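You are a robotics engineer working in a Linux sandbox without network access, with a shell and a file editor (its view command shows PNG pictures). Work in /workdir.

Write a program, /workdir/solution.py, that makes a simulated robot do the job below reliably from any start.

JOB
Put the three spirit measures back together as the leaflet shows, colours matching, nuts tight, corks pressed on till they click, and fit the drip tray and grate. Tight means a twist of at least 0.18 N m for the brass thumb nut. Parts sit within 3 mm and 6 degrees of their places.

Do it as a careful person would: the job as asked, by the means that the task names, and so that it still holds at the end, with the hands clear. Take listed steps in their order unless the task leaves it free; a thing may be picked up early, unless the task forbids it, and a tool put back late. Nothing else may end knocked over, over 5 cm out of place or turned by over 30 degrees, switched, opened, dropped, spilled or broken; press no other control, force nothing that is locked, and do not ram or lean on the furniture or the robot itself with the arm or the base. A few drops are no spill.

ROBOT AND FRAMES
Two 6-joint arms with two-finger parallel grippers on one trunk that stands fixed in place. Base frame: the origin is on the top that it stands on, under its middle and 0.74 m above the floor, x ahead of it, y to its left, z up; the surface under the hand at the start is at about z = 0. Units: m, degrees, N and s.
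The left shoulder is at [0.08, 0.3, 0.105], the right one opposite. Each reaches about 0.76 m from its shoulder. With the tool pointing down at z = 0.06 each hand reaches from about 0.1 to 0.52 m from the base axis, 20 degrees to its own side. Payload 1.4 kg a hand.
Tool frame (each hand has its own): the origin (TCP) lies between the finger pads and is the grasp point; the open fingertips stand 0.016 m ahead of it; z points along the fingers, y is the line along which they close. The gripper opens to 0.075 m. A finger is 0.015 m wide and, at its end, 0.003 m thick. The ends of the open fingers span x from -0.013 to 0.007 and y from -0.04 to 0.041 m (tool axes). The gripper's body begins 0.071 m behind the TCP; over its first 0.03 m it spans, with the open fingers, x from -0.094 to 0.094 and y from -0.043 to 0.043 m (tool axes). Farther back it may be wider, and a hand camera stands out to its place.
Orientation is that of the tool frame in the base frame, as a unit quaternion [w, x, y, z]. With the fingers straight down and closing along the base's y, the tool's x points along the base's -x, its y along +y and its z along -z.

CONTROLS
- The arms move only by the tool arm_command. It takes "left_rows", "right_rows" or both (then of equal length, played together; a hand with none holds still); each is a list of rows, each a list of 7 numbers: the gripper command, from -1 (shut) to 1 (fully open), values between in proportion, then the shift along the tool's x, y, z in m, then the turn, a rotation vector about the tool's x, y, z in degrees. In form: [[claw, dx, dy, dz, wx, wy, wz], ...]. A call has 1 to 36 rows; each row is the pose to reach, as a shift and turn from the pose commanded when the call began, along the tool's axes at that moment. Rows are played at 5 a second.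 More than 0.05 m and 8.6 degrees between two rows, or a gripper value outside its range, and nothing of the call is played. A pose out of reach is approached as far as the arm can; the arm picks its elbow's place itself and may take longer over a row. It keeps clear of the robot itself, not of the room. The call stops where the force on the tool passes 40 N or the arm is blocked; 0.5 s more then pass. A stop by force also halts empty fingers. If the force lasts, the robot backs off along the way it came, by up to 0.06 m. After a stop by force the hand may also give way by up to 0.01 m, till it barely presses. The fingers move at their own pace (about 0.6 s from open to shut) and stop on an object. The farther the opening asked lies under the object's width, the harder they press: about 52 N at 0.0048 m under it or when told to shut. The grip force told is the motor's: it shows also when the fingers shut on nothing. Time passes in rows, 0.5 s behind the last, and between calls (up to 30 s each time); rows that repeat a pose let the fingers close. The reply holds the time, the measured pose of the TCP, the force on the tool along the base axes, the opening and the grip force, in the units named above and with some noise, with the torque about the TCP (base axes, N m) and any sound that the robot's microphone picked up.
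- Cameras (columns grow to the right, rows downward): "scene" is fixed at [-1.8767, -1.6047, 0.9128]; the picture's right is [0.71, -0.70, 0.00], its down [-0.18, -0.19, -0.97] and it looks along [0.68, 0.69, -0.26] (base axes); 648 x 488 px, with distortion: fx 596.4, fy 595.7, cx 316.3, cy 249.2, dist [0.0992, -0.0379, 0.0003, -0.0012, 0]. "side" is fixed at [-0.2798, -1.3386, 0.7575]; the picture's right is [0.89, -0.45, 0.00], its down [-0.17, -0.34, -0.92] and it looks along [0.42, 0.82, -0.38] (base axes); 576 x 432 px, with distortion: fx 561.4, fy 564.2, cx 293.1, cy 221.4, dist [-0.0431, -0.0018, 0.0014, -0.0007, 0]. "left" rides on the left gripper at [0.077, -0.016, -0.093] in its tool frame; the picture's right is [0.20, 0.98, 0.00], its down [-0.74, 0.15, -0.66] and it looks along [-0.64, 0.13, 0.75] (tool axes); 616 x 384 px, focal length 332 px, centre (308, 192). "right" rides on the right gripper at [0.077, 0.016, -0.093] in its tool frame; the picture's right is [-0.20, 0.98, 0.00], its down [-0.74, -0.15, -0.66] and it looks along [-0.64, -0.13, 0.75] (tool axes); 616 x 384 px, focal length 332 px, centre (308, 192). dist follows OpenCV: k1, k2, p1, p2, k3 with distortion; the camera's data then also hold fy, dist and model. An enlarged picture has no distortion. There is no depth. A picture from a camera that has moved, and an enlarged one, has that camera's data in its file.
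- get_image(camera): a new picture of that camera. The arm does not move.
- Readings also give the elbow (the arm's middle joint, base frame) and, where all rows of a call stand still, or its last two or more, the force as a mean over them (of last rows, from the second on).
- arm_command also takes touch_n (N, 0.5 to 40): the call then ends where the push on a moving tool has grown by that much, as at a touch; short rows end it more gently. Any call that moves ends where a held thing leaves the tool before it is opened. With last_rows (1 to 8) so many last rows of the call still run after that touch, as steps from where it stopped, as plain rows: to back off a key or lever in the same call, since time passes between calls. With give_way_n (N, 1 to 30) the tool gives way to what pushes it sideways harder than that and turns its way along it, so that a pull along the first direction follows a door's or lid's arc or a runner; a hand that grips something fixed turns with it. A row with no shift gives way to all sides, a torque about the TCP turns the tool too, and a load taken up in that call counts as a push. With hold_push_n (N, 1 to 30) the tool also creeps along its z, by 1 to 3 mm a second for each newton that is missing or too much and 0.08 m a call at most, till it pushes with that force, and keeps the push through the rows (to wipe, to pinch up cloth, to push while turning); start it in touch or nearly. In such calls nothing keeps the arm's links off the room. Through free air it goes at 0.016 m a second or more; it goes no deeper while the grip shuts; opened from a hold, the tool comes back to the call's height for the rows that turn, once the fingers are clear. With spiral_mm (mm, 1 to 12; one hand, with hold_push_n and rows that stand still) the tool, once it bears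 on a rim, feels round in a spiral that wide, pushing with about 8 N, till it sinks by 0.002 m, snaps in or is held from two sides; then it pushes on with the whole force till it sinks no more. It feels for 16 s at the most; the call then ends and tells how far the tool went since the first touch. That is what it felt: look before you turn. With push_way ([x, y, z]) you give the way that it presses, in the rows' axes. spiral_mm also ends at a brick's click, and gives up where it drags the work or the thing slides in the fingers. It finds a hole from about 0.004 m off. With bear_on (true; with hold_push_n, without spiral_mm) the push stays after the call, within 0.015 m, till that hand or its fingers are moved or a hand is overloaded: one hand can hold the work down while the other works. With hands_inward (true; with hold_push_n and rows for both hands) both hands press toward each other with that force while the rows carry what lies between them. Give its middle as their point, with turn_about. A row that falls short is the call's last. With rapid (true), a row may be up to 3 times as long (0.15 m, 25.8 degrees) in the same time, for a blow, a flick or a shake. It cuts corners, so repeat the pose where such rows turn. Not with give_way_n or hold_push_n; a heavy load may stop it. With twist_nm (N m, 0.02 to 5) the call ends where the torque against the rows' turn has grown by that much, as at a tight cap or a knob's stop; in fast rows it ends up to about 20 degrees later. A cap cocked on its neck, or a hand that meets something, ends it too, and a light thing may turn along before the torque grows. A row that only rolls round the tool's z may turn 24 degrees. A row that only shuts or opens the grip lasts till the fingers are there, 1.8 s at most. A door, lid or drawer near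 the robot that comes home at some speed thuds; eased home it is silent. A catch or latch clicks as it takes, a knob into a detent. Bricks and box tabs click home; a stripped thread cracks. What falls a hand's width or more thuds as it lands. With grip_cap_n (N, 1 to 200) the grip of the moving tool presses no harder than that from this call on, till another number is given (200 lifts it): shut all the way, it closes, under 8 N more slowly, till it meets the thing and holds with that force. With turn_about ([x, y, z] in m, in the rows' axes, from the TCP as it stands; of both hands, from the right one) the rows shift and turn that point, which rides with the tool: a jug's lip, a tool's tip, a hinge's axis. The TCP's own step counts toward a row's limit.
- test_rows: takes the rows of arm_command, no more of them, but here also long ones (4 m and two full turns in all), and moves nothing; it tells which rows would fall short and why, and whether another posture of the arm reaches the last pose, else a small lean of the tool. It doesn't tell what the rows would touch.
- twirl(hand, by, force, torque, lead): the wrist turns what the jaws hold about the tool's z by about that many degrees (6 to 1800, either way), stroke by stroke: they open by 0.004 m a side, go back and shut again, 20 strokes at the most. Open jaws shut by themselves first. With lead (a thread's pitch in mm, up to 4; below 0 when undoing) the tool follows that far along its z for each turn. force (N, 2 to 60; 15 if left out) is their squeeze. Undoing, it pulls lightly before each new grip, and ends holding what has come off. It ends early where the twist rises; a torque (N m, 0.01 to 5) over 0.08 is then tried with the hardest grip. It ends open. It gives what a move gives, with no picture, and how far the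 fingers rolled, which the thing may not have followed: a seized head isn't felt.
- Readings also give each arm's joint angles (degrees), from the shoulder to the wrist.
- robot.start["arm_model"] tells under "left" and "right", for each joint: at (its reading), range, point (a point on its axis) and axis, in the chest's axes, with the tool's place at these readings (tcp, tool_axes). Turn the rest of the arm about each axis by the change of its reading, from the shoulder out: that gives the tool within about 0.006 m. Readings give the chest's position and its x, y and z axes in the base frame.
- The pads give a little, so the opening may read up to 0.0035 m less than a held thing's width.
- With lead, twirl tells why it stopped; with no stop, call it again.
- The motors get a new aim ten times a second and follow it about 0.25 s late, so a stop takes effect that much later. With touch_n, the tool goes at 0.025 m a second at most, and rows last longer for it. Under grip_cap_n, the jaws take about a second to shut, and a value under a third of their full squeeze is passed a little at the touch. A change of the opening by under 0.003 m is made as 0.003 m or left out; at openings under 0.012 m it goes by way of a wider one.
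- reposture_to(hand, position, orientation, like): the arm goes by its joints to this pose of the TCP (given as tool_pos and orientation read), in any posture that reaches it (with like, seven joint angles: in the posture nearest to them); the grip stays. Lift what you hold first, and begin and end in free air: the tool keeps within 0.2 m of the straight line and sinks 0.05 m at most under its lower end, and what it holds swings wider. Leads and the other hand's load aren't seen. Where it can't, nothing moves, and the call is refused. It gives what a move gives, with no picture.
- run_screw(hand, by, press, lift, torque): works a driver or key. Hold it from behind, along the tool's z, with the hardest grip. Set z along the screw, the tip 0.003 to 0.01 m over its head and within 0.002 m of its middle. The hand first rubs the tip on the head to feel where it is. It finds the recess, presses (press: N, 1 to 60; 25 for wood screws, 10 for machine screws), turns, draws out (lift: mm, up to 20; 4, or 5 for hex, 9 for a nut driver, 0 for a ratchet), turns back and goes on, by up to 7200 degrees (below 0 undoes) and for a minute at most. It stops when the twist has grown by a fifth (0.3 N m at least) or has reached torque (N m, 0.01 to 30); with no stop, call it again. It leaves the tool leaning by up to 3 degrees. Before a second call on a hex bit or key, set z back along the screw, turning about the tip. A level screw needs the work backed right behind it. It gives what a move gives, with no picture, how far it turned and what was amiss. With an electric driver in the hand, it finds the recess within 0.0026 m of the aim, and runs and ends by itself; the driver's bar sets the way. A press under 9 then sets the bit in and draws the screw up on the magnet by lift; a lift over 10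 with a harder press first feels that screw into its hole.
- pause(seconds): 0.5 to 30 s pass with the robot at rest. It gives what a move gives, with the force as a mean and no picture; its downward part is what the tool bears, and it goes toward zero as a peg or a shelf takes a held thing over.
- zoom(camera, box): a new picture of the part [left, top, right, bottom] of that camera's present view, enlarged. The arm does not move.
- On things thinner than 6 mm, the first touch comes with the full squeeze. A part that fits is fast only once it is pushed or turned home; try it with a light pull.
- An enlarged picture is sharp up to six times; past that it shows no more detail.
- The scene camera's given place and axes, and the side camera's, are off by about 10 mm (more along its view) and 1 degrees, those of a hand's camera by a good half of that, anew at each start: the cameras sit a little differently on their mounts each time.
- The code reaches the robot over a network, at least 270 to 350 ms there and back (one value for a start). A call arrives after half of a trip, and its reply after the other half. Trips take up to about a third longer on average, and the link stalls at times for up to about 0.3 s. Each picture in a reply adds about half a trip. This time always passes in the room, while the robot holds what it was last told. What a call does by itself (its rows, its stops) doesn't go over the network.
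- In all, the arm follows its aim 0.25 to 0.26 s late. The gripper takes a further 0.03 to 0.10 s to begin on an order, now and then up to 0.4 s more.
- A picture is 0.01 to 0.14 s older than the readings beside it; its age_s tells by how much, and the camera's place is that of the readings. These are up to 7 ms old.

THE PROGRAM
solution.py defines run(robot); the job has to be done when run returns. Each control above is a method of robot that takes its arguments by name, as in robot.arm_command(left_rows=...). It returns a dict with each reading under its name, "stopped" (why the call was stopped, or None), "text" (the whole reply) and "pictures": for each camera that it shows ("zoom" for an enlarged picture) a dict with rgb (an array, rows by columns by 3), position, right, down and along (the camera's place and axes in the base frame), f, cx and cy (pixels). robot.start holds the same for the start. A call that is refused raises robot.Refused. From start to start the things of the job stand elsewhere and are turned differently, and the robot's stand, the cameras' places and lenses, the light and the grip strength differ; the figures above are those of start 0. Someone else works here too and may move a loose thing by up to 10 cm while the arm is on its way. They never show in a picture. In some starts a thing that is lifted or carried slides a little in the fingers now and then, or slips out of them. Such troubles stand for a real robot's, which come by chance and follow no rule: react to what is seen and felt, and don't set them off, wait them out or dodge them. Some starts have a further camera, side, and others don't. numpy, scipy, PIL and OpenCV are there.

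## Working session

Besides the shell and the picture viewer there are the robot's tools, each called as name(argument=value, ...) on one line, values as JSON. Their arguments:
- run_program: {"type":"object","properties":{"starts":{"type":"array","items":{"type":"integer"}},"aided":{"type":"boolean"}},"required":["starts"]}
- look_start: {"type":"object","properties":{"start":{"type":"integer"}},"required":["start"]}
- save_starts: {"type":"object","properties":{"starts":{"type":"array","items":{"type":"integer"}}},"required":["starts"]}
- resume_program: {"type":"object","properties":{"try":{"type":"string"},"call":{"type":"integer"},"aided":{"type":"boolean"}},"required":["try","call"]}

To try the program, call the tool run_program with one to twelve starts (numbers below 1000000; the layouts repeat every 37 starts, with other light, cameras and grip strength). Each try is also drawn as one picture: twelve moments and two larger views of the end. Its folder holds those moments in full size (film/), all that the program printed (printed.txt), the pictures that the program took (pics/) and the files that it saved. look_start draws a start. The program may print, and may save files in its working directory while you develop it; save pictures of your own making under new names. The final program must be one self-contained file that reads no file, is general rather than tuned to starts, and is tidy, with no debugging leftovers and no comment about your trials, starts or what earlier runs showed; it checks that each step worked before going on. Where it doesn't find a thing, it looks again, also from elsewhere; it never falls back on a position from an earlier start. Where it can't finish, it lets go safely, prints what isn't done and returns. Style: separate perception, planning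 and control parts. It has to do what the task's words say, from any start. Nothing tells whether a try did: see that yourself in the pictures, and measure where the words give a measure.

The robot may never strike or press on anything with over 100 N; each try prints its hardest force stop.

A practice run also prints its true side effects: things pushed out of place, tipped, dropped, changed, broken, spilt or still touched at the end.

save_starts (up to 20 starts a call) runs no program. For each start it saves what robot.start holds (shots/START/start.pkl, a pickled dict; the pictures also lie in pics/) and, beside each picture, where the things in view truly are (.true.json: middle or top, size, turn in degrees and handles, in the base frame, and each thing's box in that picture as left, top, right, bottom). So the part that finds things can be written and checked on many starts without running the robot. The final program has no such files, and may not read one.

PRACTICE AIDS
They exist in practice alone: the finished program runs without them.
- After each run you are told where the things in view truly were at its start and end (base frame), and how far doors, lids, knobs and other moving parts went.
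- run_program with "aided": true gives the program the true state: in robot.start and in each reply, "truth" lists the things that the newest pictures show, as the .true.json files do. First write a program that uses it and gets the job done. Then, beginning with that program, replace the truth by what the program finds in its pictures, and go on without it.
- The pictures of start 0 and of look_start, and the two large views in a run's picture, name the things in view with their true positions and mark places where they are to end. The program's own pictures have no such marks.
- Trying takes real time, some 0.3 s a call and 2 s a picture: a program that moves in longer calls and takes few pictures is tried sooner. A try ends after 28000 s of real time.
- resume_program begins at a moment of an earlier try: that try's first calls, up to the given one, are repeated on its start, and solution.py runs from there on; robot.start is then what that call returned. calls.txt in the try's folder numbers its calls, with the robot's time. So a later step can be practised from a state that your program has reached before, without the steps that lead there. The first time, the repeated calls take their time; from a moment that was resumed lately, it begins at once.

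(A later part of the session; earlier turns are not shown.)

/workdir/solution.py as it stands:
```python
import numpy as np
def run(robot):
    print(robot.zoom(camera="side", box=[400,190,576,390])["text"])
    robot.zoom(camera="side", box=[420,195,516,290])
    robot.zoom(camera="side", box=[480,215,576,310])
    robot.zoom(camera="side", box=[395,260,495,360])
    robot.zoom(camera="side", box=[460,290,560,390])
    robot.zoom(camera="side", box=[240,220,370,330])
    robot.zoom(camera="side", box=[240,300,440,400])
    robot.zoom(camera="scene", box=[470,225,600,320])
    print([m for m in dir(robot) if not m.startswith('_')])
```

View /workdir/tmp/layouts.png

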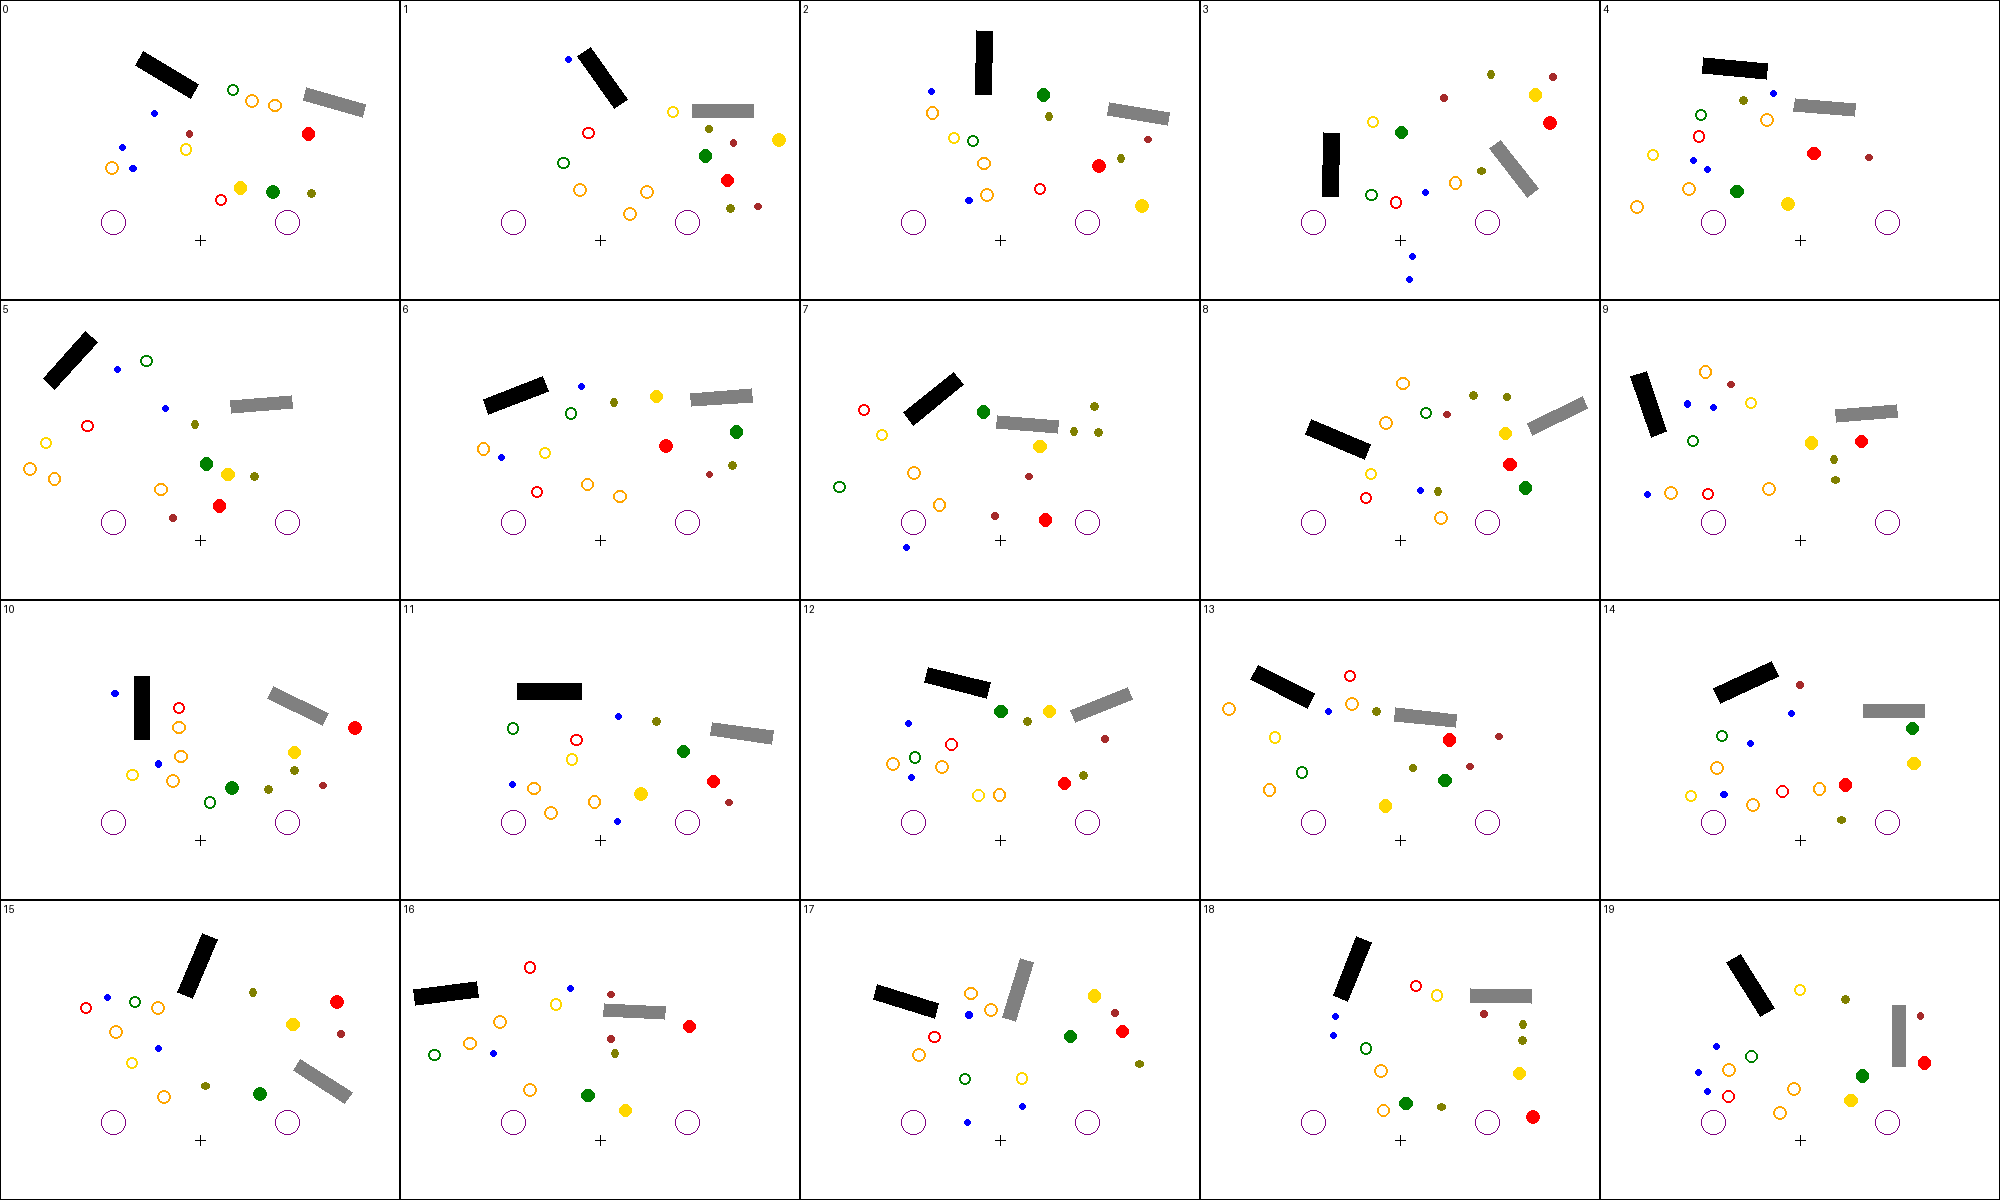

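```bash
cd /workdir
python3 - <<'E'
import pickle,numpy as np
np.set_printoptions(precision=4,suppress=True,linewidth=150)
for s in range(20):
    st=pickle.load(open(f'shots/{s}/start.pkl','rb'))
    print(s,st['left_tool_pos'],st['right_tool_pos'],st['chest position'],[ (k,v['rgb'].shape[1],round(v['f']),v['position'] if k in('scene','side') else '') for k,v in st['pictures'].items()])
E
```

```text
0 [0.398, 0.2956, 0.1159] [0.3977, -0.3012, 0.1211] [0.0001, -0.0001, 0.1051] [('scene', 648, 596, array([-1.8767, -1.6047,  0.9128])), ('right', 616, 332, ''), ('left', 616, 332, ''), ('side', 576, 561, array([-0.2798, -1.3386,  0.7575]))]
1 [0.3956, 0.2955, 0.1153] [0.3979, -0.3012, 0.1209] [0.0001, -0.0, 0.1048] [('scene', 648, 652, array([-0.6699, -2.1268,  1.1193])), ('right', 616, 332, ''), ('left', 616, 332, ''), ('side', 576, 521, array([-2.0441, -1.4822,  1.1199]))]
2 [0.3967, 0.2953, 0.1162] [0.3967, -0.2994, 0.1219] [0.0, -0.0, 0.105] [('scene', 648, 343, array([-0.7336, -0.7937,  0.9047])), ('right', 616, 332, ''), ('left', 616, 332, ''), ('side', 576, 520, array([-1.048 , -1.5189,  0.7731]))]
3 [0.3055, 0.2963, 0.1257] [0.3962, -0.296, 0.1228] [-0.0, -0.0, 0.1049] [('scene', 648, 435, array([-4.2479,  1.0911,  1.3212])), ('right', 616, 332, ''), ('left', 616, 332, ''), ('side', 576, 556, array([ 0.3647, -1.9513,  1.0981]))]
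4 [0.3944, 0.2985, 0.1099] [0.3982, -0.2961, 0.1262] [0.0001, 0.0001, 0.105] [('scene', 648, 384, array([-0.5108, -0.63  ,  0.6494])), ('right', 616, 332, ''), ('left', 616, 332, ''), ('side', 576, 502, array([-0.6689, -1.1379,  1.5268]))]
5 [0.3969, 0.2996, 0.1151] [0.3974, -0.2958, 0.1211] [0.0, -0.0001, 0.1049] [('scene', 648, 388, array([-1.5622, -0.4244,  0.8458])), ('right', 616, 332, ''), ('left', 616, 332, ''), ('side', 576, 283, array([ 0.0278, -0.4287,  1.566 ]))]
6 [0.3949, 0.2959, 0.1155] [0.3971, -0.2965, 0.1209] [0.0002, 0.0, 0.1051] [('scene', 648, 642, array([-0.8586, -1.3818,  1.3061])), ('right', 616, 332, ''), ('left', 616, 332, ''), ('side', 576, 326, array([-0.6102, -0.7144,  1.0743]))]
7 [0.398, 0.2957, 0.1147] [0.3976, -0.2969, 0.1208] [-0.0001, 0.0001, 0.1051] [('scene', 648, 380, array([-0.5531, -0.6376,  0.8501])), ('right', 616, 332, ''), ('left', 616, 332, ''), ('side', 576, 486, array([-2.2482, -1.0789,  1.1361]))]
8 [0.3933, 0.2957, 0.1163] [0.3971, -0.2972, 0.1215] [-0.0001, 0.0, 0.1051] [('scene', 648, 419, array([-0.4728, -0.9496,  0.7852])), ('right', 616, 332, ''), ('left', 616, 332, ''), ('side', 576, 425, array([-1.8283, -0.9979,  1.1954]))]
9 [0.3955, 0.2992, 0.1146] [0.3987, -0.2955, 0.1204] [-0.0001, -0.0001, 0.1051] [('scene', 648, 510, array([-1.435 , -0.92  ,  1.2274])), ('right', 616, 332, ''), ('left', 616, 332, ''), ('side', 576, 302, array([-1.0858, -0.347 ,  0.8321]))]
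10 [0.3959, 0.2954, 0.1157] [0.3974, -0.2986, 0.121] [0.0, 0.0001, 0.1049] [('scene', 648, 388, array([-0.3185, -0.769 ,  1.1751])), ('right', 616, 332, ''), ('left', 616, 332, ''), ('side', 576, 561, array([-0.7963, -2.588 ,  1.3414]))]
11 [0.397, 0.2964, 0.1178] [0.3977, -0.2959, 0.1204] [0.0001, 0.0, 0.1052] [('scene', 648, 650, array([-0.8016, -1.4762,  1.2614])), ('right', 616, 332, ''), ('left', 616, 332, ''), ('side', 576, 360, array([-0.5753, -0.7938,  1.0515]))]
12 [0.3961, 0.2958, 0.1152] [0.3968, -0.2957, 0.121] [-0.0001, 0.0001, 0.105] [('scene', 648, 652, array([-0.6656, -1.4662,  1.1972])), ('right', 616, 332, ''), ('left', 616, 332, ''), ('side', 576, 343, array([-0.4647, -0.8024,  0.8927]))]
13 [0.3973, 0.2999, 0.1149] [0.3965, -0.2964, 0.1216] [-0.0001, -0.0001, 0.1049] [('scene', 648, 652, array([-0.4384, -1.9452,  0.7966])), ('right', 616, 332, ''), ('left', 616, 332, ''), ('side', 576, 374, array([-1.3784, -0.6224,  0.6692]))]
14 [0.3977, 0.2959, 0.1153] [0.3974, -0.2963, 0.1209] [0.0, -0.0001, 0.105] [('scene', 648, 390, array([-0.4522, -0.6252,  1.2243])), ('right', 616, 332, ''), ('left', 616, 332, ''), ('side', 576, 280, array([-1.3196, -0.1605,  1.226 ]))]
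15 [0.397, 0.2963, 0.1149] [0.3971, -0.2962, 0.1205] [0.0002, -0.0003, 0.105] [('scene', 648, 439, array([-1.0173, -0.9273,  1.0739])), ('right', 616, 332, ''), ('left', 616, 332, ''), ('side', 576, 301, array([-0.6873, -0.4387,  1.5754]))]
16 [0.3957, 0.2992, 0.1161] [0.3981, -0.2963, 0.1205] [0.0, 0.0001, 0.1051] [('scene', 648, 652, array([-2.3921, -1.593 ,  1.34  ])), ('right', 616, 332, ''), ('left', 616, 332, ''), ('side', 576, 508, array([-0.4575, -0.949 ,  0.9756]))]
17 [0.3983, 0.2959, 0.1168] [0.3969, -0.2963, 0.1214] [0.0, -0.0001, 0.1048] [('scene', 648, 542, array([-1.2315, -1.2311,  0.9346])), ('right', 616, 332, ''), ('left', 616, 332, ''), ('side', 576, 561, array([-0.0096, -2.0993,  1.036 ]))]
18 [0.3978, 0.2956, 0.1359] [0.399, -0.2987, 0.1272] [-0.0, -0.0, 0.105] [('scene', 648, 399, array([-0.4132, -0.9116,  0.8507])), ('right', 616, 332, ''), ('left', 616, 332, ''), ('side', 576, 418, array([-1.7934, -1.0272,  1.0237]))]
19 [0.3963, 0.2955, 0.1094] [0.3985, -0.2963, 0.1251] [-0.0, 0.0001, 0.105] [('scene', 648, 543, array([-0.6012, -1.0767,  1.0017])), ('right', 616, 332, ''), ('left', 616, 332, ''), ('side', 576, 561, array([-2.5506, -1.6477,  1.3801]))]
```

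```bash
cd /workdir; cat > tmp/tri.py <<'E'
import json,numpy as np
np.set_printoptions(precision=4,suppress=True,linewidth=150)
c=json.load(open('runs/003_start0/pics/006_zoom.json'));print(c)
def ray(u,v): return np.array(c['right'])*(u-c['cx'])/c['f']+np.array(c['down'])*(v-c['cy'])/c['f']+np.array(c['along'])
P=np.array(c['position'])
def onz(u,v,z):
    r=ray(u,v);return P+r*(z-P[2])/r[2]
off=np.array([.464,-.259,.008])-onz(499,307,.008);print(off, np.array([.166,-.251,.02])-onz(83,395,.02))
for p in[(215,413),(413,358)]: print(onz(*p,0.002)+off)
# vertical scale near yellow rod
b=onz(347,352,0.003);print(b+off)
d=np.linalg.norm(b-P)
print('mm/px',d/c['f']*1000,'vertical',d/c['f']*1000/np.sqrt(1-((b-P)[2]/d)**2))
E
python3 tmp/tri.py
```

```text
{'position': [-0.2798, -1.3386, 0.7575], 'right': [0.8918, -0.4525, 0.0], 'down': [-0.1739, -0.3427, -0.9232], 'along': [0.4178, 0.8233, -0.3842], 'f': 2228.2, 'cx': 240.4, 'cy': 5.5, 'age_s': 0.101}
[ 0.011   0.0132 -0.    ] [ 0.0073  0.0125 -0.    ]
[ 0.2446 -0.2793  0.002 ]
[ 0.3857 -0.2796  0.002 ]
[ 0.3508 -0.2556  0.003 ]
mm/px 0.6500256822092857 vertical 0.761508268409119
```

```bash
cd /workdir; cat > tmp/kin0.py <<'E'
import pickle,numpy as np
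from scipy.spatial.transform import Rotation as Rot
np.set_printoptions(precision=4,suppress=True,linewidth=150)
st=pickle.load(open('shots/0/start.pkl','rb'))
def model(st,h):
    m=st['arm_model'][h]; idx=[0,1,3,4,5,6]
    return dict(at=np.array(m['at'])[idx],rng=np.array(m['range'])[idx],pt=np.array(m['point'])[idx]+st['chest position'],ax=np.array(m['axis'])[idx],tcp=np.array(m['tcp'])+st['chest position'],R=np.array(m['tool_axes']).T)
def fk(m,q):
    R=np.eye(3);t=np.zeros(3);pts=[];axs=[]
    for i in range(6):
        pts.append(R@m['pt'][i]+t);axs.append(R@m['ax'][i])
        Ri=Rot.from_rotvec(m['ax'][i]/np.linalg.norm(m['ax'][i])*np.radians(q[i]-m['at'][i])).as_matrix()
        t=t+R@(m['pt'][i]-Ri@m['pt'][i]);R=R@Ri
    return R@m['tcp']+t,R@m['R'],np.array(pts),np.array(axs)
if __name__=='__main__':
  for s in (0,3,18):
    st=pickle.load(open(f'shots/{s}/start.pkl','rb'))
    for h in('left','right'):
        m=model(st,h)
        p,R,pts,axs=fk(m,[0,0,90,0,90,0])
        print(s,h,p,'\n',R,'\n',pts,'\n',axs) if s==0 else print(s,h,p,R[:,2],pts[3])
E
python3 tmp/kin0.py
```

```text
0 left [0.5653 0.2999 0.3851] 
 [[ 0.0001 -0.      1.    ]
 [ 0.      1.      0.    ]
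 [-1.     -0.      0.0001]] 
 [[0.0601 0.2999 0.0642]
 [0.0801 0.2999 0.1051]
 [0.08   0.2999 0.3691]
 [0.3251 0.2999 0.4291]
 [0.399  0.2999 0.4686]
 [0.4343 0.2998 0.4291]] 
 [[ 0.      0.     -1.    ]
 [-0.      1.      0.    ]
 [-0.      1.      0.    ]
 [-0.      1.      0.    ]
 [-0.0001 -0.      1.    ]
 [-1.     -0.     -0.0001]]
0 right [ 0.5653 -0.3001  0.3852] 
 [[ 0.      0.      1.    ]
 [ 0.0001  1.     -0.0001]
 [-1.      0.0001 -0.0001]] 
 [[ 0.0601 -0.3001  0.0642]
 [ 0.0801 -0.3001  0.1051]
 [ 0.08   -0.3     0.3691]
 [ 0.325  -0.3001  0.4291]
 [ 0.3991 -0.3002  0.4687]
 [ 0.4344 -0.3001  0.4292]] 
 [[ 0.      0.      1.    ]
 [ 0.0001  1.      0.    ]
 [ 0.0001  1.     -0.    ]
 [ 0.0001  1.     -0.    ]
 [ 0.      0.     -1.    ]
 [ 1.     -0.0001 -0.0001]]
3 left [0.5653 0.3001 0.3849] [ 1.      0.0001 -0.0001] [0.325  0.3    0.4289]
3 right [ 0.5653 -0.3     0.3849] [ 1.      0.     -0.0001] [ 0.325 -0.3    0.429]
18 left [0.5653 0.3    0.3852] [ 1.     -0.0001  0.0001] [0.325  0.2999 0.4291]
18 right [ 0.5652 -0.3     0.3851] [ 1.      0.     -0.0001] [ 0.3249 -0.3     0.429 ]
```

```bash
mkdir -p /workdir/src; cd /workdir; cat > src/kin.py <<'E'
import numpy as np
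from scipy.spatial.transform import Rotation as Rot
BASE={'left':np.array([.06,.3,.105]),'right':np.array([.06,-.3,.105])}
R0=np.array([[0,0,1.],[0,1,0],[-1,0,0]])
def rx(a): c,s=np.cos(a),np.sin(a); return np.array([[1,0,0],[0,c,-s],[0,s,c]])
def ry(a): c,s=np.cos(a),np.sin(a); return np.array([[c,0,s],[0,1,0],[-s,0,c]])
def rz(a): c,s=np.cos(a),np.sin(a); return np.array([[c,-s,0],[s,c,0],[0,0,1]])
LO=np.radians([-148,-88,-88,-88,-88,-118]);HI=np.radians([148,118,85,88,88,118])
L1,L2,A2,L3,L4,OFF=.264,np.hypot(.245,.06),np.arctan2(.06,.245),.074,.1663,.044
def fk(h,a):
    Z=rz(a[0]); sh=BASE[h]+Z@[.02,0,0]
    el=sh+Z@ry(a[1])@[0,0,L1]
    wr=el+Z@ry(a[1]+a[2])@[.245,0,.06]
    R4=Z@ry(a[1]+a[2]+a[3]); w=wr+R4@[L3,0,0]
    R=R4@rz(a[4])@rx(a[5])@R0
    return w+R@[OFF,0,L4],R,np.array([sh,el,wr,w])
def ik(h,p,R):
    w=p-R@[OFF,0,L4]-BASE[h]
    a0=np.arctan2(w[1],w[0]); M=rz(-a0)@R@R0.T
    z=M[:,0]; a4=np.arcsin(np.clip(z[1],-1,1)); pit=np.arctan2(-z[2],z[0])
    N=rz(-a4)@ry(-pit)@M; a5=np.arctan2(N[2,1],N[1,1])
    r=np.hypot(w[0],w[1])-.02-L3*np.cos(pit); hh=w[2]+L3*np.sin(pit)
    d=np.hypot(r,hh); c=(L1*L1+d*d-L2*L2)/(2*L1*d)
    if abs(c)>1: return None
    a1=np.pi/2-np.arctan2(hh,r)-np.arccos(c)
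    e=np.array([r-L1*np.sin(a1),hh-L1*np.cos(a1)])
    a12=A2-np.arctan2(e[1],e[0])
    return np.array([a0,a1,a12-a1,pit-a12,a4,a5])
def margin(a): return -99 if a is None else np.degrees(np.minimum(a-LO,HI-a).min())
def toolR(yaw,tilt):
    "yaw: heading in which the camera looks; tilt>0 leans the fingers forward"
    return rz(np.radians(yaw))@ry(np.radians(90-tilt))@R0
def read_q(h,q):
    q=np.radians(np.array(q)[[0,1,3,4,5,6]]); s=-1 if h=='left' else 1
    return np.array([s*q[0],q[1],q[2]-np.pi/2,q[3],-s*(q[4]-np.pi/2),s*q[5]])
def q_read(h,a):
    s=-1 if h=='left' else 1; a=np.degrees(a)
    return [s*a[0],a[1],0,a[2]+90,a[3],90-s*a[4],s*a[5]]
E
python3 - <<'E'
import sys;sys.path.insert(0,'src')
from kin import *
import pickle
np.set_printoptions(precision=4,suppress=True,linewidth=170)
st=pickle.load(open('shots/3/start.pkl','rb'))
for h in('left','right'):
    a=read_q(h,st[h+'_joint angles']);p,R,_=fk(h,a);print(p,st[h+'_tool_pos'],np.degrees(ik(h,p,R)-a))
for tilt in(0,10,20,30,45,90):
    out=[]
    for z in(.01,.06,.1,.14,.16,.17,.18,.2,.22,.25,.3):
        rs=[r for r in np.arange(0.05,.8,.005) if margin(ik('right',np.array([.06+r,-.3,z]),toolR(0,tilt)))>1]
        out.append(f'{z}:{min(rs):.2f}-{max(rs):.2f}' if rs else f'{z}:-')
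    print(tilt,' '.join(out))
E
```

```text
[0.3055 0.2958 0.1256] [0.3055, 0.2963, 0.1257] [ 0. -0.  0. -0.  0.  0.]
[ 0.3961 -0.296   0.1231] [0.3962, -0.296, 0.1228] [ 0. -0.  0.  0.  0.  0.]
0 0.01:0.05-0.46 0.06:0.05-0.44 0.1:0.05-0.40 0.14:0.09-0.35 0.16:0.13-0.31 0.17:0.17-0.27 0.18:- 0.2:- 0.22:- 0.25:- 0.3:-
10 0.01:0.05-0.51 0.06:0.05-0.49 0.1:0.05-0.47 0.14:0.07-0.43 0.16:0.09-0.41 0.17:0.11-0.40 0.18:0.12-0.38 0.2:0.17-0.33 0.22:- 0.25:- 0.3:-
20 0.01:0.05-0.55 0.06:0.05-0.53 0.1:0.05-0.52 0.14:0.06-0.49 0.16:0.07-0.48 0.17:0.08-0.47 0.18:0.09-0.46 0.2:0.11-0.44 0.22:0.14-0.41 0.25:0.22-0.33 0.3:-
30 0.01:0.06-0.60 0.06:0.05-0.58 0.1:0.05-0.56 0.14:0.05-0.54 0.16:0.06-0.53 0.17:0.07-0.52 0.18:0.07-0.51 0.2:0.08-0.50 0.22:0.10-0.48 0.25:0.13-0.45 0.3:0.25-0.33
45 0.01:0.13-0.66 0.06:0.10-0.65 0.1:0.09-0.63 0.14:0.09-0.61 0.16:0.09-0.60 0.17:0.09-0.60 0.18:0.09-0.59 0.2:0.09-0.58 0.22:0.09-0.56 0.25:0.09-0.54 0.3:0.11-0.48
90 0.01:0.52-0.77 0.06:0.44-0.77 0.1:0.34-0.77 0.14:0.30-0.77 0.16:0.23-0.76 0.17:0.23-0.76 0.18:0.23-0.76 0.2:0.22-0.75 0.22:0.20-0.75 0.25:0.18-0.74 0.3:0.17-0.71
```

```bash
cd /workdir; cat > src/dev0.py <<'E'
import pickle
np.set_printoptions(precision=4,suppress=True,linewidth=170)
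def quat2R(q): return Rot.from_quat([q[1],q[2],q[3],q[0]]).as_matrix()
def R2quat(R): x,y,z,w=Rot.from_matrix(R).as_quat(); return [w,x,y,z]
LOG=[]
class Dev:
    def __init__(s,robot):
        s.r=robot; s.last=robot.start; s.cmd={}; s.grip={'left':1,'right':1}; s.n=0
        for h in BASE: s.cmd[h]=s.pose(h)
    def call(s,name,**k):
        o=getattr(s.r,name)(**k); s.n+=1
        LOG.append((s.n,name,k,{a:b for a,b in o.items() if a!='pictures'},{a:{c:d for c,d in b.items() if c!='rgb'} for a,b in o.get('pictures',{}).items()},{h:s.cmd[h] for h in s.cmd}))
        pickle.dump(LOG,open('log.pkl','wb'))
        if 'left_tool_pos' in o: s.last=o
        return o
    def pose(s,h): return np.array(s.last[h+'_tool_pos']),quat2R(s.last[h+'_orientation'])
    def q(s,h): return read_q(h,s.last[h+'_joint angles'])
    def play(s,h,poses,**k):
        for i in range(0,len(poses),36):
            pc,Rc=s.cmd[h]
            rows=[[s.grip[h],*(Rc.T@(p-pc)),*np.degrees(Rot.from_matrix(Rc.T@R).as_rotvec())] for p,R in poses[i:i+36]]
            s.cmd[h]=poses[i:i+36][-1]
            o=s.call('arm_command',**{h+'_rows':[[float(x) for x in r] for r in rows]},**k)
            if o['stopped']: print('STOP',s.n,o['stopped']); break
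        return o
    def line(s,h,p,R=None,step=.03,deg=6,hold=0,**k):
        p0,Ra=s.cmd[h]; p=np.array(p,float); R=Ra if R is None else R
        rv=Rot.from_matrix(Ra.T@R).as_rotvec()
        n=int(max(1,np.ceil(np.linalg.norm(p-p0)/step),np.ceil(np.degrees(np.linalg.norm(rv))/deg)))
        return s.play(h,[(p0+(p-p0)*t,Ra@Rot.from_rotvec(rv*t).as_matrix()) for t in np.arange(1,n+1)/n]+[(p,R)]*hold,**k)
    def joint(s,h,p,R=None):
        a0=ik(h,*s.cmd[h]); a1=ik(h,np.array(p,float),R) if R is not None else np.array(p)
        assert margin(a1)>0,(p,a1)
        n=2
        while True:
            ps=[fk(h,a0+(a1-a0)*t)[:2] for t in np.arange(0,n+1)/n]
            if all(np.linalg.norm(a[0]-b[0])<.04 and Rot.from_matrix(a[1].T@b[1]).magnitude()<np.radians(7.5) for a,b in zip(ps,ps[1:])): break
            n+=1
        return s.play(h,ps[1:])
    def err(s,h):
        p,R=s.pose(h); pc,Rc=s.cmd[h]
        return (p-pc)*1000,np.degrees(Rot.from_matrix(R@Rc.T).as_rotvec())
E
cat > src/e1.py <<'E'
def run(robot):
    d=Dev(robot); h='right'
    o=d.line(h,[.39,-.31,.14]); print(o['text'],list(o),list(o['pictures']))
    o=d.call('reposture_to',hand=h,position=[.39,-.32,.2],orientation=R2quat(toolR(0,20))); d.cmd[h]=(np.array([.39,-.32,.2]),toolR(0,20)); print(o['text'],d.err(h))
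    d.line(h,[.37,-.33,.27],toolR(0,35)); print(d.err(h))
    for p,yaw,tilt in [([.3,-.33,.27],40,30),([.25,-.3,.25],45,22),([.22,-.2,.25],10,25),([.2,-.12,.25],0,25),([.3,-.1,.26],-40,28),([.33,-.16,.26],10,28)]:
        a=ik(h,np.array(p),toolR(yaw,tilt))
        while margin(a)<1 and tilt<60: tilt+=3; a=ik(h,np.array(p),toolR(yaw,tilt))
        print(p,yaw,tilt,np.degrees(a))
        if margin(a)<1: continue
        d.joint(h,p,toolR(yaw,tilt)); print(d.err(h))
        o=d.call('get_image',camera=h)
    print(o['text'])
E
cat src/kin.py src/dev0.py src/e1.py > solution.py; python3 - <<'E'
import sys;sys.path.insert(0,'src')
from kin import *
np.set_printoptions(precision=3,suppress=True,linewidth=170)
# search for high poses in which the camera looks down
CAM={'right':(np.array([.077,.016,-.093]),np.array([-.64,-.13,.75]))}
rng=np.random.default_rng(0);best=[]
for i in range(200000):
    a=rng.uniform(LO+.05,HI-.05);a[0]=0
    p,R,J=fk('right',a);c=p+R@CAM['right'][0];al=R@CAM['right'][1]
    if al[2]<-.97 and p[2]>.27: best.append((c[2],a,c,al,p))
best.sort(key=lambda b:-b[0])
for b in best[:5]+best[len(best)//2:len(best)//2+3]: print(np.degrees(b[1]).round(),b[2],b[3],b[4])
E
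```

```text
[  0. -13. -11.  85.  39. 105.] [ 0.288 -0.167  0.489] [ 0.211  0.022 -0.972] [ 0.314 -0.162  0.371]
[  0. -16.   2.  83.  48. 115.] [ 0.307 -0.177  0.458] [-0.04   0.21  -0.971] [ 0.302 -0.149  0.339]
[  0.   6. -17.  81.  47. 115.] [ 0.413 -0.176  0.452] [-0.053  0.198 -0.973] [ 0.407 -0.15   0.334]
[  0.  25. -42.  80.  42. 104.] [ 0.472 -0.167  0.449] [ 0.189  0.058 -0.975] [ 0.495 -0.158  0.33 ]
[  0. -52. -83. -82.   8.  -5.] [-0.532 -0.285  0.411] [-0.213  0.037 -0.971] [-0.56  -0.28   0.292]
[  0.   4. -13.  83.  34.  95.] [ 0.376 -0.16   0.409] [ 0.084 -0.092 -0.987] [ 0.386 -0.17   0.288]
[  0. -13.   7.  78.  39.  92.] [ 0.292 -0.16   0.405] [ 0.172 -0.023 -0.979] [ 0.313 -0.161  0.285]
[  0.   4.  -4.  75.  49. 106.] [ 0.402 -0.172  0.403] [-0.053  0.194 -0.974] [ 0.396 -0.146  0.284]
```

```bash
cd /workdir; cat > src/e1.py <<'E'
def run(robot):
    d=Dev(robot); h='right'
    o=d.line(h,[.39,-.31,.14]); print(o['text'],list(o),list(o['pictures']))
    o=d.call('reposture_to',hand=h,position=[.39,-.32,.2],orientation=R2quat(toolR(0,20))); d.cmd[h]=(np.array([.39,-.32,.2]),toolR(0,20)); print(d.err(h))
    d.line(h,[.37,-.33,.3],toolR(0,40)); print(d.err(h))
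    for a0 in (0,-40,30):
        d.joint(h,np.radians([a0,-14,-5,84,43,110])); print(d.err(h)); d.call('get_image',camera=h)
    for p,yaw,tilt in [([.3,-.16,.3],30,40),([.22,-.14,.27],20,35),([.25,-.3,.27],50,30)]:
        a=ik(h,np.array(p),toolR(yaw,tilt))
        while margin(a)<1 and tilt<60: tilt+=3; a=ik(h,np.array(p),toolR(yaw,tilt))
        print(p,yaw,tilt,np.degrees(a))
        if margin(a)<1: continue
        d.joint(h,p,toolR(yaw,tilt)); print(d.err(h))
        o=d.call('get_image',camera=h)
    print(o['text'])
E
cat src/kin.py src/dev0.py src/e1.py > solution.py
```

```text
(no output)
```

run_program(starts=[0])

```text
start 0: the program ran to its end; ended at 22 s after 13 calls; force stops 0; side effects: none; picture: runs/004_start0/film.png
truly, at the start (base frame, m): orange seal ring middle [0.464, -0.259, 0.004], turned 13.0 degrees; blue float middle [0.318, 0.267, 0.009], turned 101.0 degrees; red-banded sight tube middle [0.137, -0.072, 0.028], turned 174.0 degrees; red measure head middle [0.365, -0.374, 0.01], turned -139.0 degrees; orange seal ring middle [0.479, -0.179, 0.004], turned 2.0 degrees; blue float middle [0.245, 0.231, 0.009], turned 172.0 degrees; green-banded sight tube middle [0.517, -0.114, 0.035], turned 93.0 degrees; green measure head middle [0.166, -0.251, 0.01], turned -82.0 degrees; orange seal ring middle [0.247, 0.303, 0.004], turned 6.0 degrees; blue float middle [0.435, 0.158, 0.009], turned 101.0 degrees; yellow-banded sight tube middle [0.312, 0.049, 0.045], turned 178.0 degrees; yellow measure head middle [0.18, -0.139, 0.01], turned -108.0 degrees; black drip tray middle [0.569, 0.113, 0.009], turned 59.0 degrees; steel drip grate middle [0.473, -0.464, 0.013], turned -106.0 degrees; brass thumb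 nut middle [0.159, -0.384, 0.006], turned -69.0 degrees; bottle cork middle [0.365, 0.036, 0.012], turned 90.0 degrees
truly, at the end (base frame, m): orange seal ring middle [0.464, -0.259, 0.004], turned 13.0 degrees; blue float middle [0.318, 0.267, 0.009], turned 101.0 degrees; red-banded sight tube middle [0.137, -0.072, 0.028], turned 174.0 degrees; red measure head middle [0.365, -0.374, 0.01], turned -139.0 degrees; orange seal ring middle [0.479, -0.179, 0.004], turned 2.0 degrees; blue float middle [0.245, 0.231, 0.009], turned 172.0 degrees; green-banded sight tube middle [0.517, -0.114, 0.035], turned 93.0 degrees; green measure head middle [0.166, -0.251, 0.01], turned -82.0 degrees; orange seal ring middle [0.247, 0.303, 0.004], turned 6.0 degrees; blue float middle [0.435, 0.158, 0.009], turned 101.0 degrees; yellow-banded sight tube middle [0.312, 0.049, 0.045], turned 178.0 degrees; yellow measure head middle [0.18, -0.139, 0.01], turned -108.0 degrees; black drip tray middle [0.569, 0.113, 0.009], turned 59.0 degrees; steel drip grate middle [0.473, -0.464, 0.013], turned -106.0 degrees; brass thumb nut middle [0.159, -0.384, 0.006], turned -69.0 degrees; bottle cork middle [0.365, 0.036, 0.012], turned 90.0 degrees
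time_s: 0.9
left_tool_pos: [0.3981, 0.2951, 0.1158]
left_orientation: [-0.005, 0.001, 1.0, -0.003]
left_contact_force: [0.1, -0.1, 0.1]
left_wrist_torque: [-0.01, 0.03, 0.01]
left_finger_gap: 0.075
left_grip_force: 0.1
left_joint angles: [0.5, 25.3, 0.0, 75.8, 79.5, 89.5, 0.5]
left_elbow: [0.1929, 0.2991, 0.3441]
right_tool_pos: [0.3888, -0.3097, 0.1348]
right_orientation: [-0.023, 0.002, 1.0, -0.002]
right_contact_force: [2.5, 1.2, -0.5]
right_wrist_torque: [0.01, -0.02, -0.02]
right_finger_gap: 0.075
right_grip_force: 0.2
right_joint angles: [-1.4, 25.3, 0.0, 71.8, 85.5, 90.2, -1.3]
right_elbow: [0.193, -0.3031, 0.3441]
right joints allow a turn about the tool's z of: [120.0, -120.0]
chest position: [0.0001, -0.0001, 0.1051]
chest axes: [[1.0, 0.0, 0.0], [0.0, 1.0, 0.0], [0.0, 0.0, 1.0]] ['stopped', 'text', 'time_s', 'left_tool_pos', 'left_orientation', 'left_contact_force', 'left_wrist_torque', 'left_finger_gap', 'left_grip_force', 'left_joint angles', 'left_elbow', 'right_tool_pos', 'right_orientation', 'right_contact_force', 'right_wrist_torque', 'right_finger_gap', 'right_grip_force', 'right_joint angles', 'right_elbow', "right joints allow a turn about the tool's z of", 'chest position', 'chest axes', 'pictures'] []
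(array([0.2, 0.6, 2.3]), array([-0.1328, -0.2816,  0.093 ]))
(array([-0.5, -2.7, -3.2]), array([ 0.0392,  0.8465, -0.1077]))
(array([ 4.0533, -1.7552, -0.4739]), array([-0.4679, -0.2378, -0.4751]))
(array([ 0.2216, -0.2481, -1.1739]), array([-0.2338,  0.092 ,  0.3479]))
(array([1.0291, 0.6676, 0.0261]), array([ 0.105 ,  0.0096, -0.3264]))
[0.3, -0.16, 0.3] 30 40 [ 30.3481 -14.1759  -8.9499  73.1263  -0.2238   0.2667]
(array([-1.3,  0.1, -4.5]), array([-0.0777,  0.8235, -0.2398]))
[0.22, -0.14, 0.27] 20 35 [ 53.2726 -20.2022  -0.453   80.3095 -18.3413  28.259 ]
(array([0.8, 2.9, 2.9]), array([ 0.5191, -0.0121,  0.2032]))
[0.25, -0.3, 0.27] 50 60 [-39.9568 -21.9817   8.5045 103.4024  60.     -89.9137]
taken
```

```bash
cd /workdir; d=$(ls -d runs/*/ | tail -1); cat $d/printed.txt; ls $d $d/pics; cat $d/calls.txt
```

```text
time_s: 0.9
left_tool_pos: [0.3981, 0.2951, 0.1158]
left_orientation: [-0.005, 0.001, 1.0, -0.003]
left_contact_force: [0.1, -0.1, 0.1]
left_wrist_torque: [-0.01, 0.03, 0.01]
left_finger_gap: 0.075
left_grip_force: 0.1
left_joint angles: [0.5, 25.3, 0.0, 75.8, 79.5, 89.5, 0.5]
left_elbow: [0.1929, 0.2991, 0.3441]
right_tool_pos: [0.3888, -0.3097, 0.1348]
right_orientation: [-0.023, 0.002, 1.0, -0.002]
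right_contact_force: [2.5, 1.2, -0.5]
right_wrist_torque: [0.01, -0.02, -0.02]
right_finger_gap: 0.075
right_grip_force: 0.2
right_joint angles: [-1.4, 25.3, 0.0, 71.8, 85.5, 90.2, -1.3]
right_elbow: [0.193, -0.3031, 0.3441]
right joints allow a turn about the tool's z of: [120.0, -120.0]
chest position: [0.0001, -0.0001, 0.1051]
chest axes: [[1.0, 0.0, 0.0], [0.0, 1.0, 0.0], [0.0, 0.0, 1.0]] ['stopped', 'text', 'time_s', 'left_tool_pos', 'left_orientation', 'left_contact_force', 'left_wrist_torque', 'left_finger_gap', 'left_grip_force', 'left_joint angles', 'left_elbow', 'right_tool_pos', 'right_orientation', 'right_contact_force', 'right_wrist_torque', 'right_finger_gap', 'right_grip_force', 'right_joint angles', 'right_elbow', "right joints allow a turn about the tool's z of", 'chest position', 'chest axes', 'pictures'] []
(array([0.2, 0.6, 2.3]), array([-0.1328, -0.2816,  0.093 ]))
(array([-0.5, -2.7, -3.2]), array([ 0.0392,  0.8465, -0.1077]))
(array([ 4.0533, -1.7552, -0.4739]), array([-0.4679, -0.2378, -0.4751]))
(array([ 0.2216, -0.2481, -1.1739]), array([-0.2338,  0.092 ,  0.3479]))
(array([1.0291, 0.6676, 0.0261]), array([ 0.105 ,  0.0096, -0.3264]))
[0.3, -0.16, 0.3] 30 40 [ 30.3481 -14.1759  -8.9499  73.1263  -0.2238   0.2667]
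(array([-1.3,  0.1, -4.5]), array([-0.0777,  0.8235, -0.2398]))
[0.22, -0.14, 0.27] 20 35 [ 53.2726 -20.2022  -0.453   80.3095 -18.3413  28.259 ]
(array([0.8, 2.9, 2.9]), array([ 0.5191, -0.0121,  0.2032]))
[0.25, -0.3, 0.27] 50 60 [-39.9568 -21.9817   8.5045 103.4024  60.     -89.9137]
taken
runs/004_start0/:
calls.txt
film
film.png
log.pkl
pics
printed.txt
solution.py

runs/004_start0//pics:
000_left.json
000_left.png
000_right.json
000_right.png
000_scene.json
000_scene.png
000_side.json
000_side.png
006_right.json
006_right.png
008_right.json
008_right.png
011_right.json
011_right.png
013_right.json
013_right.png
016_right.json
016_right.png
1 0.9 s arm_command
2 2.2 s reposture_to
3 4.0 s arm_command
4 8.5 s arm_command
5 8.9 s get_image
6 11.1 s arm_command
7 11.5 s get_image
8 14.6 s arm_command
9 14.9 s get_image
10 19.6 s arm_command
11 19.9 s get_image
12 21.7 s arm_command
13 22.0 s get_image
```

```bash
cd /workdir; cat > mont.py <<'E'
import sys
from PIL import Image, ImageDraw
def mont(files,out,cols=2,scale=1.):
    ims=[Image.open(f).convert('RGB') if isinstance(f,str) else f for f in files]
    w=int(max(i.width for i in ims)*scale);h=int(max(i.height for i in ims)*scale)
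    M=Image.new('RGB',(w*cols,h*((len(ims)+cols-1)//cols)))
    for k,(i,f) in enumerate(zip(ims,files)):
        i=i.resize((int(i.width*scale),int(i.height*scale)),Image.LANCZOS) if scale!=1 else i.copy()
        if isinstance(f,str): ImageDraw.Draw(i).text((3,3),f.split('/')[-1],fill='yellow')
        M.paste(i,(k%cols*w,k//cols*h))
    M.save(out)
if __name__=='__main__': mont(sys.argv[3:],'tmp/m.png',int(sys.argv[1]),float(sys.argv[2]))
E
python3 mont.py 2 1 runs/004_start0/pics/0{06,08,11,13,16}_right.png
```

```text
(no output)
```

View /workdir/tmp/m.png

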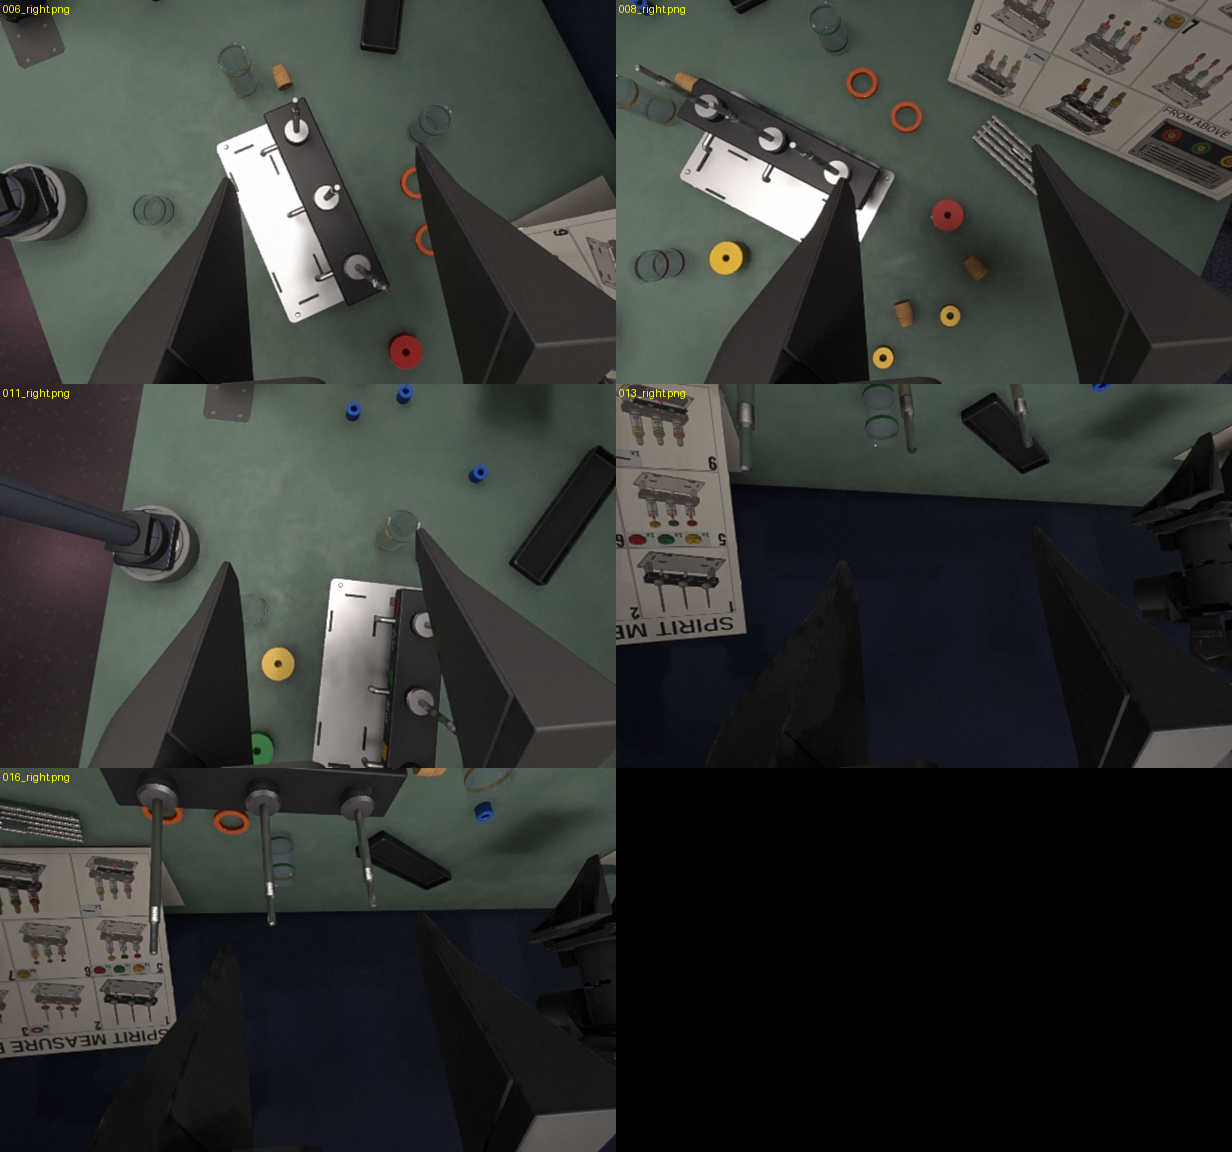

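```bash
cd /workdir; cat >> src/dev0.py <<'E'
CAMP={'left':np.array([.077,-.016,-.093]),'right':np.array([.077,.016,-.093])}
def proj(c,P):
    v=np.array(P)-c['position']; z=v@c['along']
    return np.array([c['cx']+c['f']*(v@c['right'])/z,c['cy']+c['f']*(v@c['down'])/z]).T
def zoom_at(d,h,c,P,k):
    u,v=proj(c,P); w,hh=616/k,384/k
    u=np.clip(u,w/2,616-w/2); v=np.clip(v,hh/2,384-hh/2)
    return d.call('zoom',camera=h,box=[int(u-w/2),int(v-hh/2),int(u+w/2),int(v+hh/2)])
def go(d,h,p,yaw,tilt):
    a=ik(h,np.array(p),toolR(yaw,tilt))
    while margin(a)<1 and tilt<80: tilt+=2; a=ik(h,np.array(p),toolR(yaw,tilt))
    return d.joint(h,p,toolR(yaw,tilt))
E
cat > src/e1.py <<'E'
def run(robot):
    d=Dev(robot); h='right'
    d.line(h,[.39,-.31,.14]); d.line(h,[.39,-.32,.2],toolR(0,20)); d.line(h,[.37,-.33,.3],toolR(0,40))
    d.joint(h,np.radians([0,-14,-5,84,43,110])); c=d.call('get_image',camera=h)['pictures'][h]
    zoom_at(d,h,c,[.31,-.14,0],1.6); zoom_at(d,h,c,[.3,-.06,0.03],3); zoom_at(d,h,c,[.3,-.21,0.03],3)
    for p,yaw,tilt in [([.24,-.14,.2],0,22),([.2,-.13,.13],0,10),([.23,-.22,.16],25,12),([.25,-.06,.15],-15,10)]:
        go(d,h,[p[0]-.03,p[1],.27],yaw,30) if p[2]==.2 else None
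        go(d,h,p,yaw,tilt); c=d.call('get_image',camera=h)['pictures'][h]
        if p[2]==.2:
            for P in([.35,-.065,.16],[.35,-.14,.18],[.35,-.215,.2],[.35,-.14,.07]): zoom_at(d,h,c,P,4)
    go(d,h,[.2,-.2,.27],10,30)
    d.joint(h,np.radians([-35,0,10,75,43,105])); c=d.call('get_image',camera=h)['pictures'][h]
    for P in([.365,-.374,.01],[.473,-.464,.01]): zoom_at(d,h,c,P,3)
E
cat src/kin.py src/dev0.py src/e1.py > solution.py
```

```text
(no output)
```

run_program(starts=[0], aided=true)

```text
start 0: the program ran to its end; ended at 37 s after 26 calls; force stops 0; side effects: none; picture: runs/005_start0/film.png
truly, at the start (base frame, m): orange seal ring middle [0.464, -0.259, 0.004], turned 13.0 degrees; blue float middle [0.318, 0.267, 0.009], turned 101.0 degrees; red-banded sight tube middle [0.137, -0.072, 0.028], turned 174.0 degrees; red measure head middle [0.365, -0.374, 0.01], turned -139.0 degrees; orange seal ring middle [0.479, -0.179, 0.004], turned 2.0 degrees; blue float middle [0.245, 0.231, 0.009], turned 172.0 degrees; green-banded sight tube middle [0.517, -0.114, 0.035], turned 93.0 degrees; green measure head middle [0.166, -0.251, 0.01], turned -82.0 degrees; orange seal ring middle [0.247, 0.303, 0.004], turned 6.0 degrees; blue float middle [0.435, 0.158, 0.009], turned 101.0 degrees; yellow-banded sight tube middle [0.312, 0.049, 0.045], turned 178.0 degrees; yellow measure head middle [0.18, -0.139, 0.01], turned -108.0 degrees; black drip tray middle [0.569, 0.113, 0.009], turned 59.0 degrees; steel drip grate middle [0.473, -0.464, 0.013], turned -106.0 degrees; brass thumb nut middle [0.159, -0.384, 0.006], turned -69.0 degrees; bottle cork middle [0.365, 0.036, 0.012], turned 90.0 degrees
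truly, at the end (base frame, m): orange seal ring middle [0.464, -0.259, 0.004], turned 13.0 degrees; blue float middle [0.318, 0.267, 0.009], turned 101.0 degrees; red-banded sight tube middle [0.137, -0.072, 0.028], turned 174.0 degrees; red measure head middle [0.365, -0.374, 0.01], turned -139.0 degrees; orange seal ring middle [0.479, -0.179, 0.004], turned 2.0 degrees; blue float middle [0.245, 0.231, 0.009], turned 172.0 degrees; green-banded sight tube middle [0.517, -0.114, 0.035], turned 93.0 degrees; green measure head middle [0.166, -0.251, 0.01], turned -82.0 degrees; orange seal ring middle [0.247, 0.303, 0.004], turned 6.0 degrees; blue float middle [0.435, 0.158, 0.009], turned 101.0 degrees; yellow-banded sight tube middle [0.312, 0.049, 0.045], turned 178.0 degrees; yellow measure head middle [0.18, -0.139, 0.01], turned -108.0 degrees; black drip tray middle [0.569, 0.113, 0.009], turned 59.0 degrees; steel drip grate middle [0.473, -0.464, 0.013], turned -106.0 degrees; brass thumb nut middle [0.159, -0.384, 0.006], turned -69.0 degrees; bottle cork middle [0.365, 0.036, 0.012], turned 90.0 degrees
```

```bash
cd /workdir; d=$(ls -d runs/*/ | tail -1); ls $d/pics/*.png | xargs -n1 basename | tr '\n' ' '
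```

```text
000_left.png 000_right.png 000_scene.png 000_side.png 006_right.png 007_zoom.png 008_zoom.png 009_zoom.png 013_right.png 014_zoom.png 015_zoom.png 016_zoom.png 017_zoom.png 020_right.png 022_right.png 024_right.png 029_right.png 030_zoom.png 031_zoom.png 
```

```bash
cd /workdir; python3 mont.py 2 1 runs/005_start0/pics/0{07,08,09,14,16,17}_zoom.png; cp tmp/m.png tmp/m1.png;  python3 mont.py 2 1 runs/005_start0/pics/0{13,20,22,24}_right.png runs/005_start0/pics/0{30,31}_zoom.png
```

```text
(no output)
```

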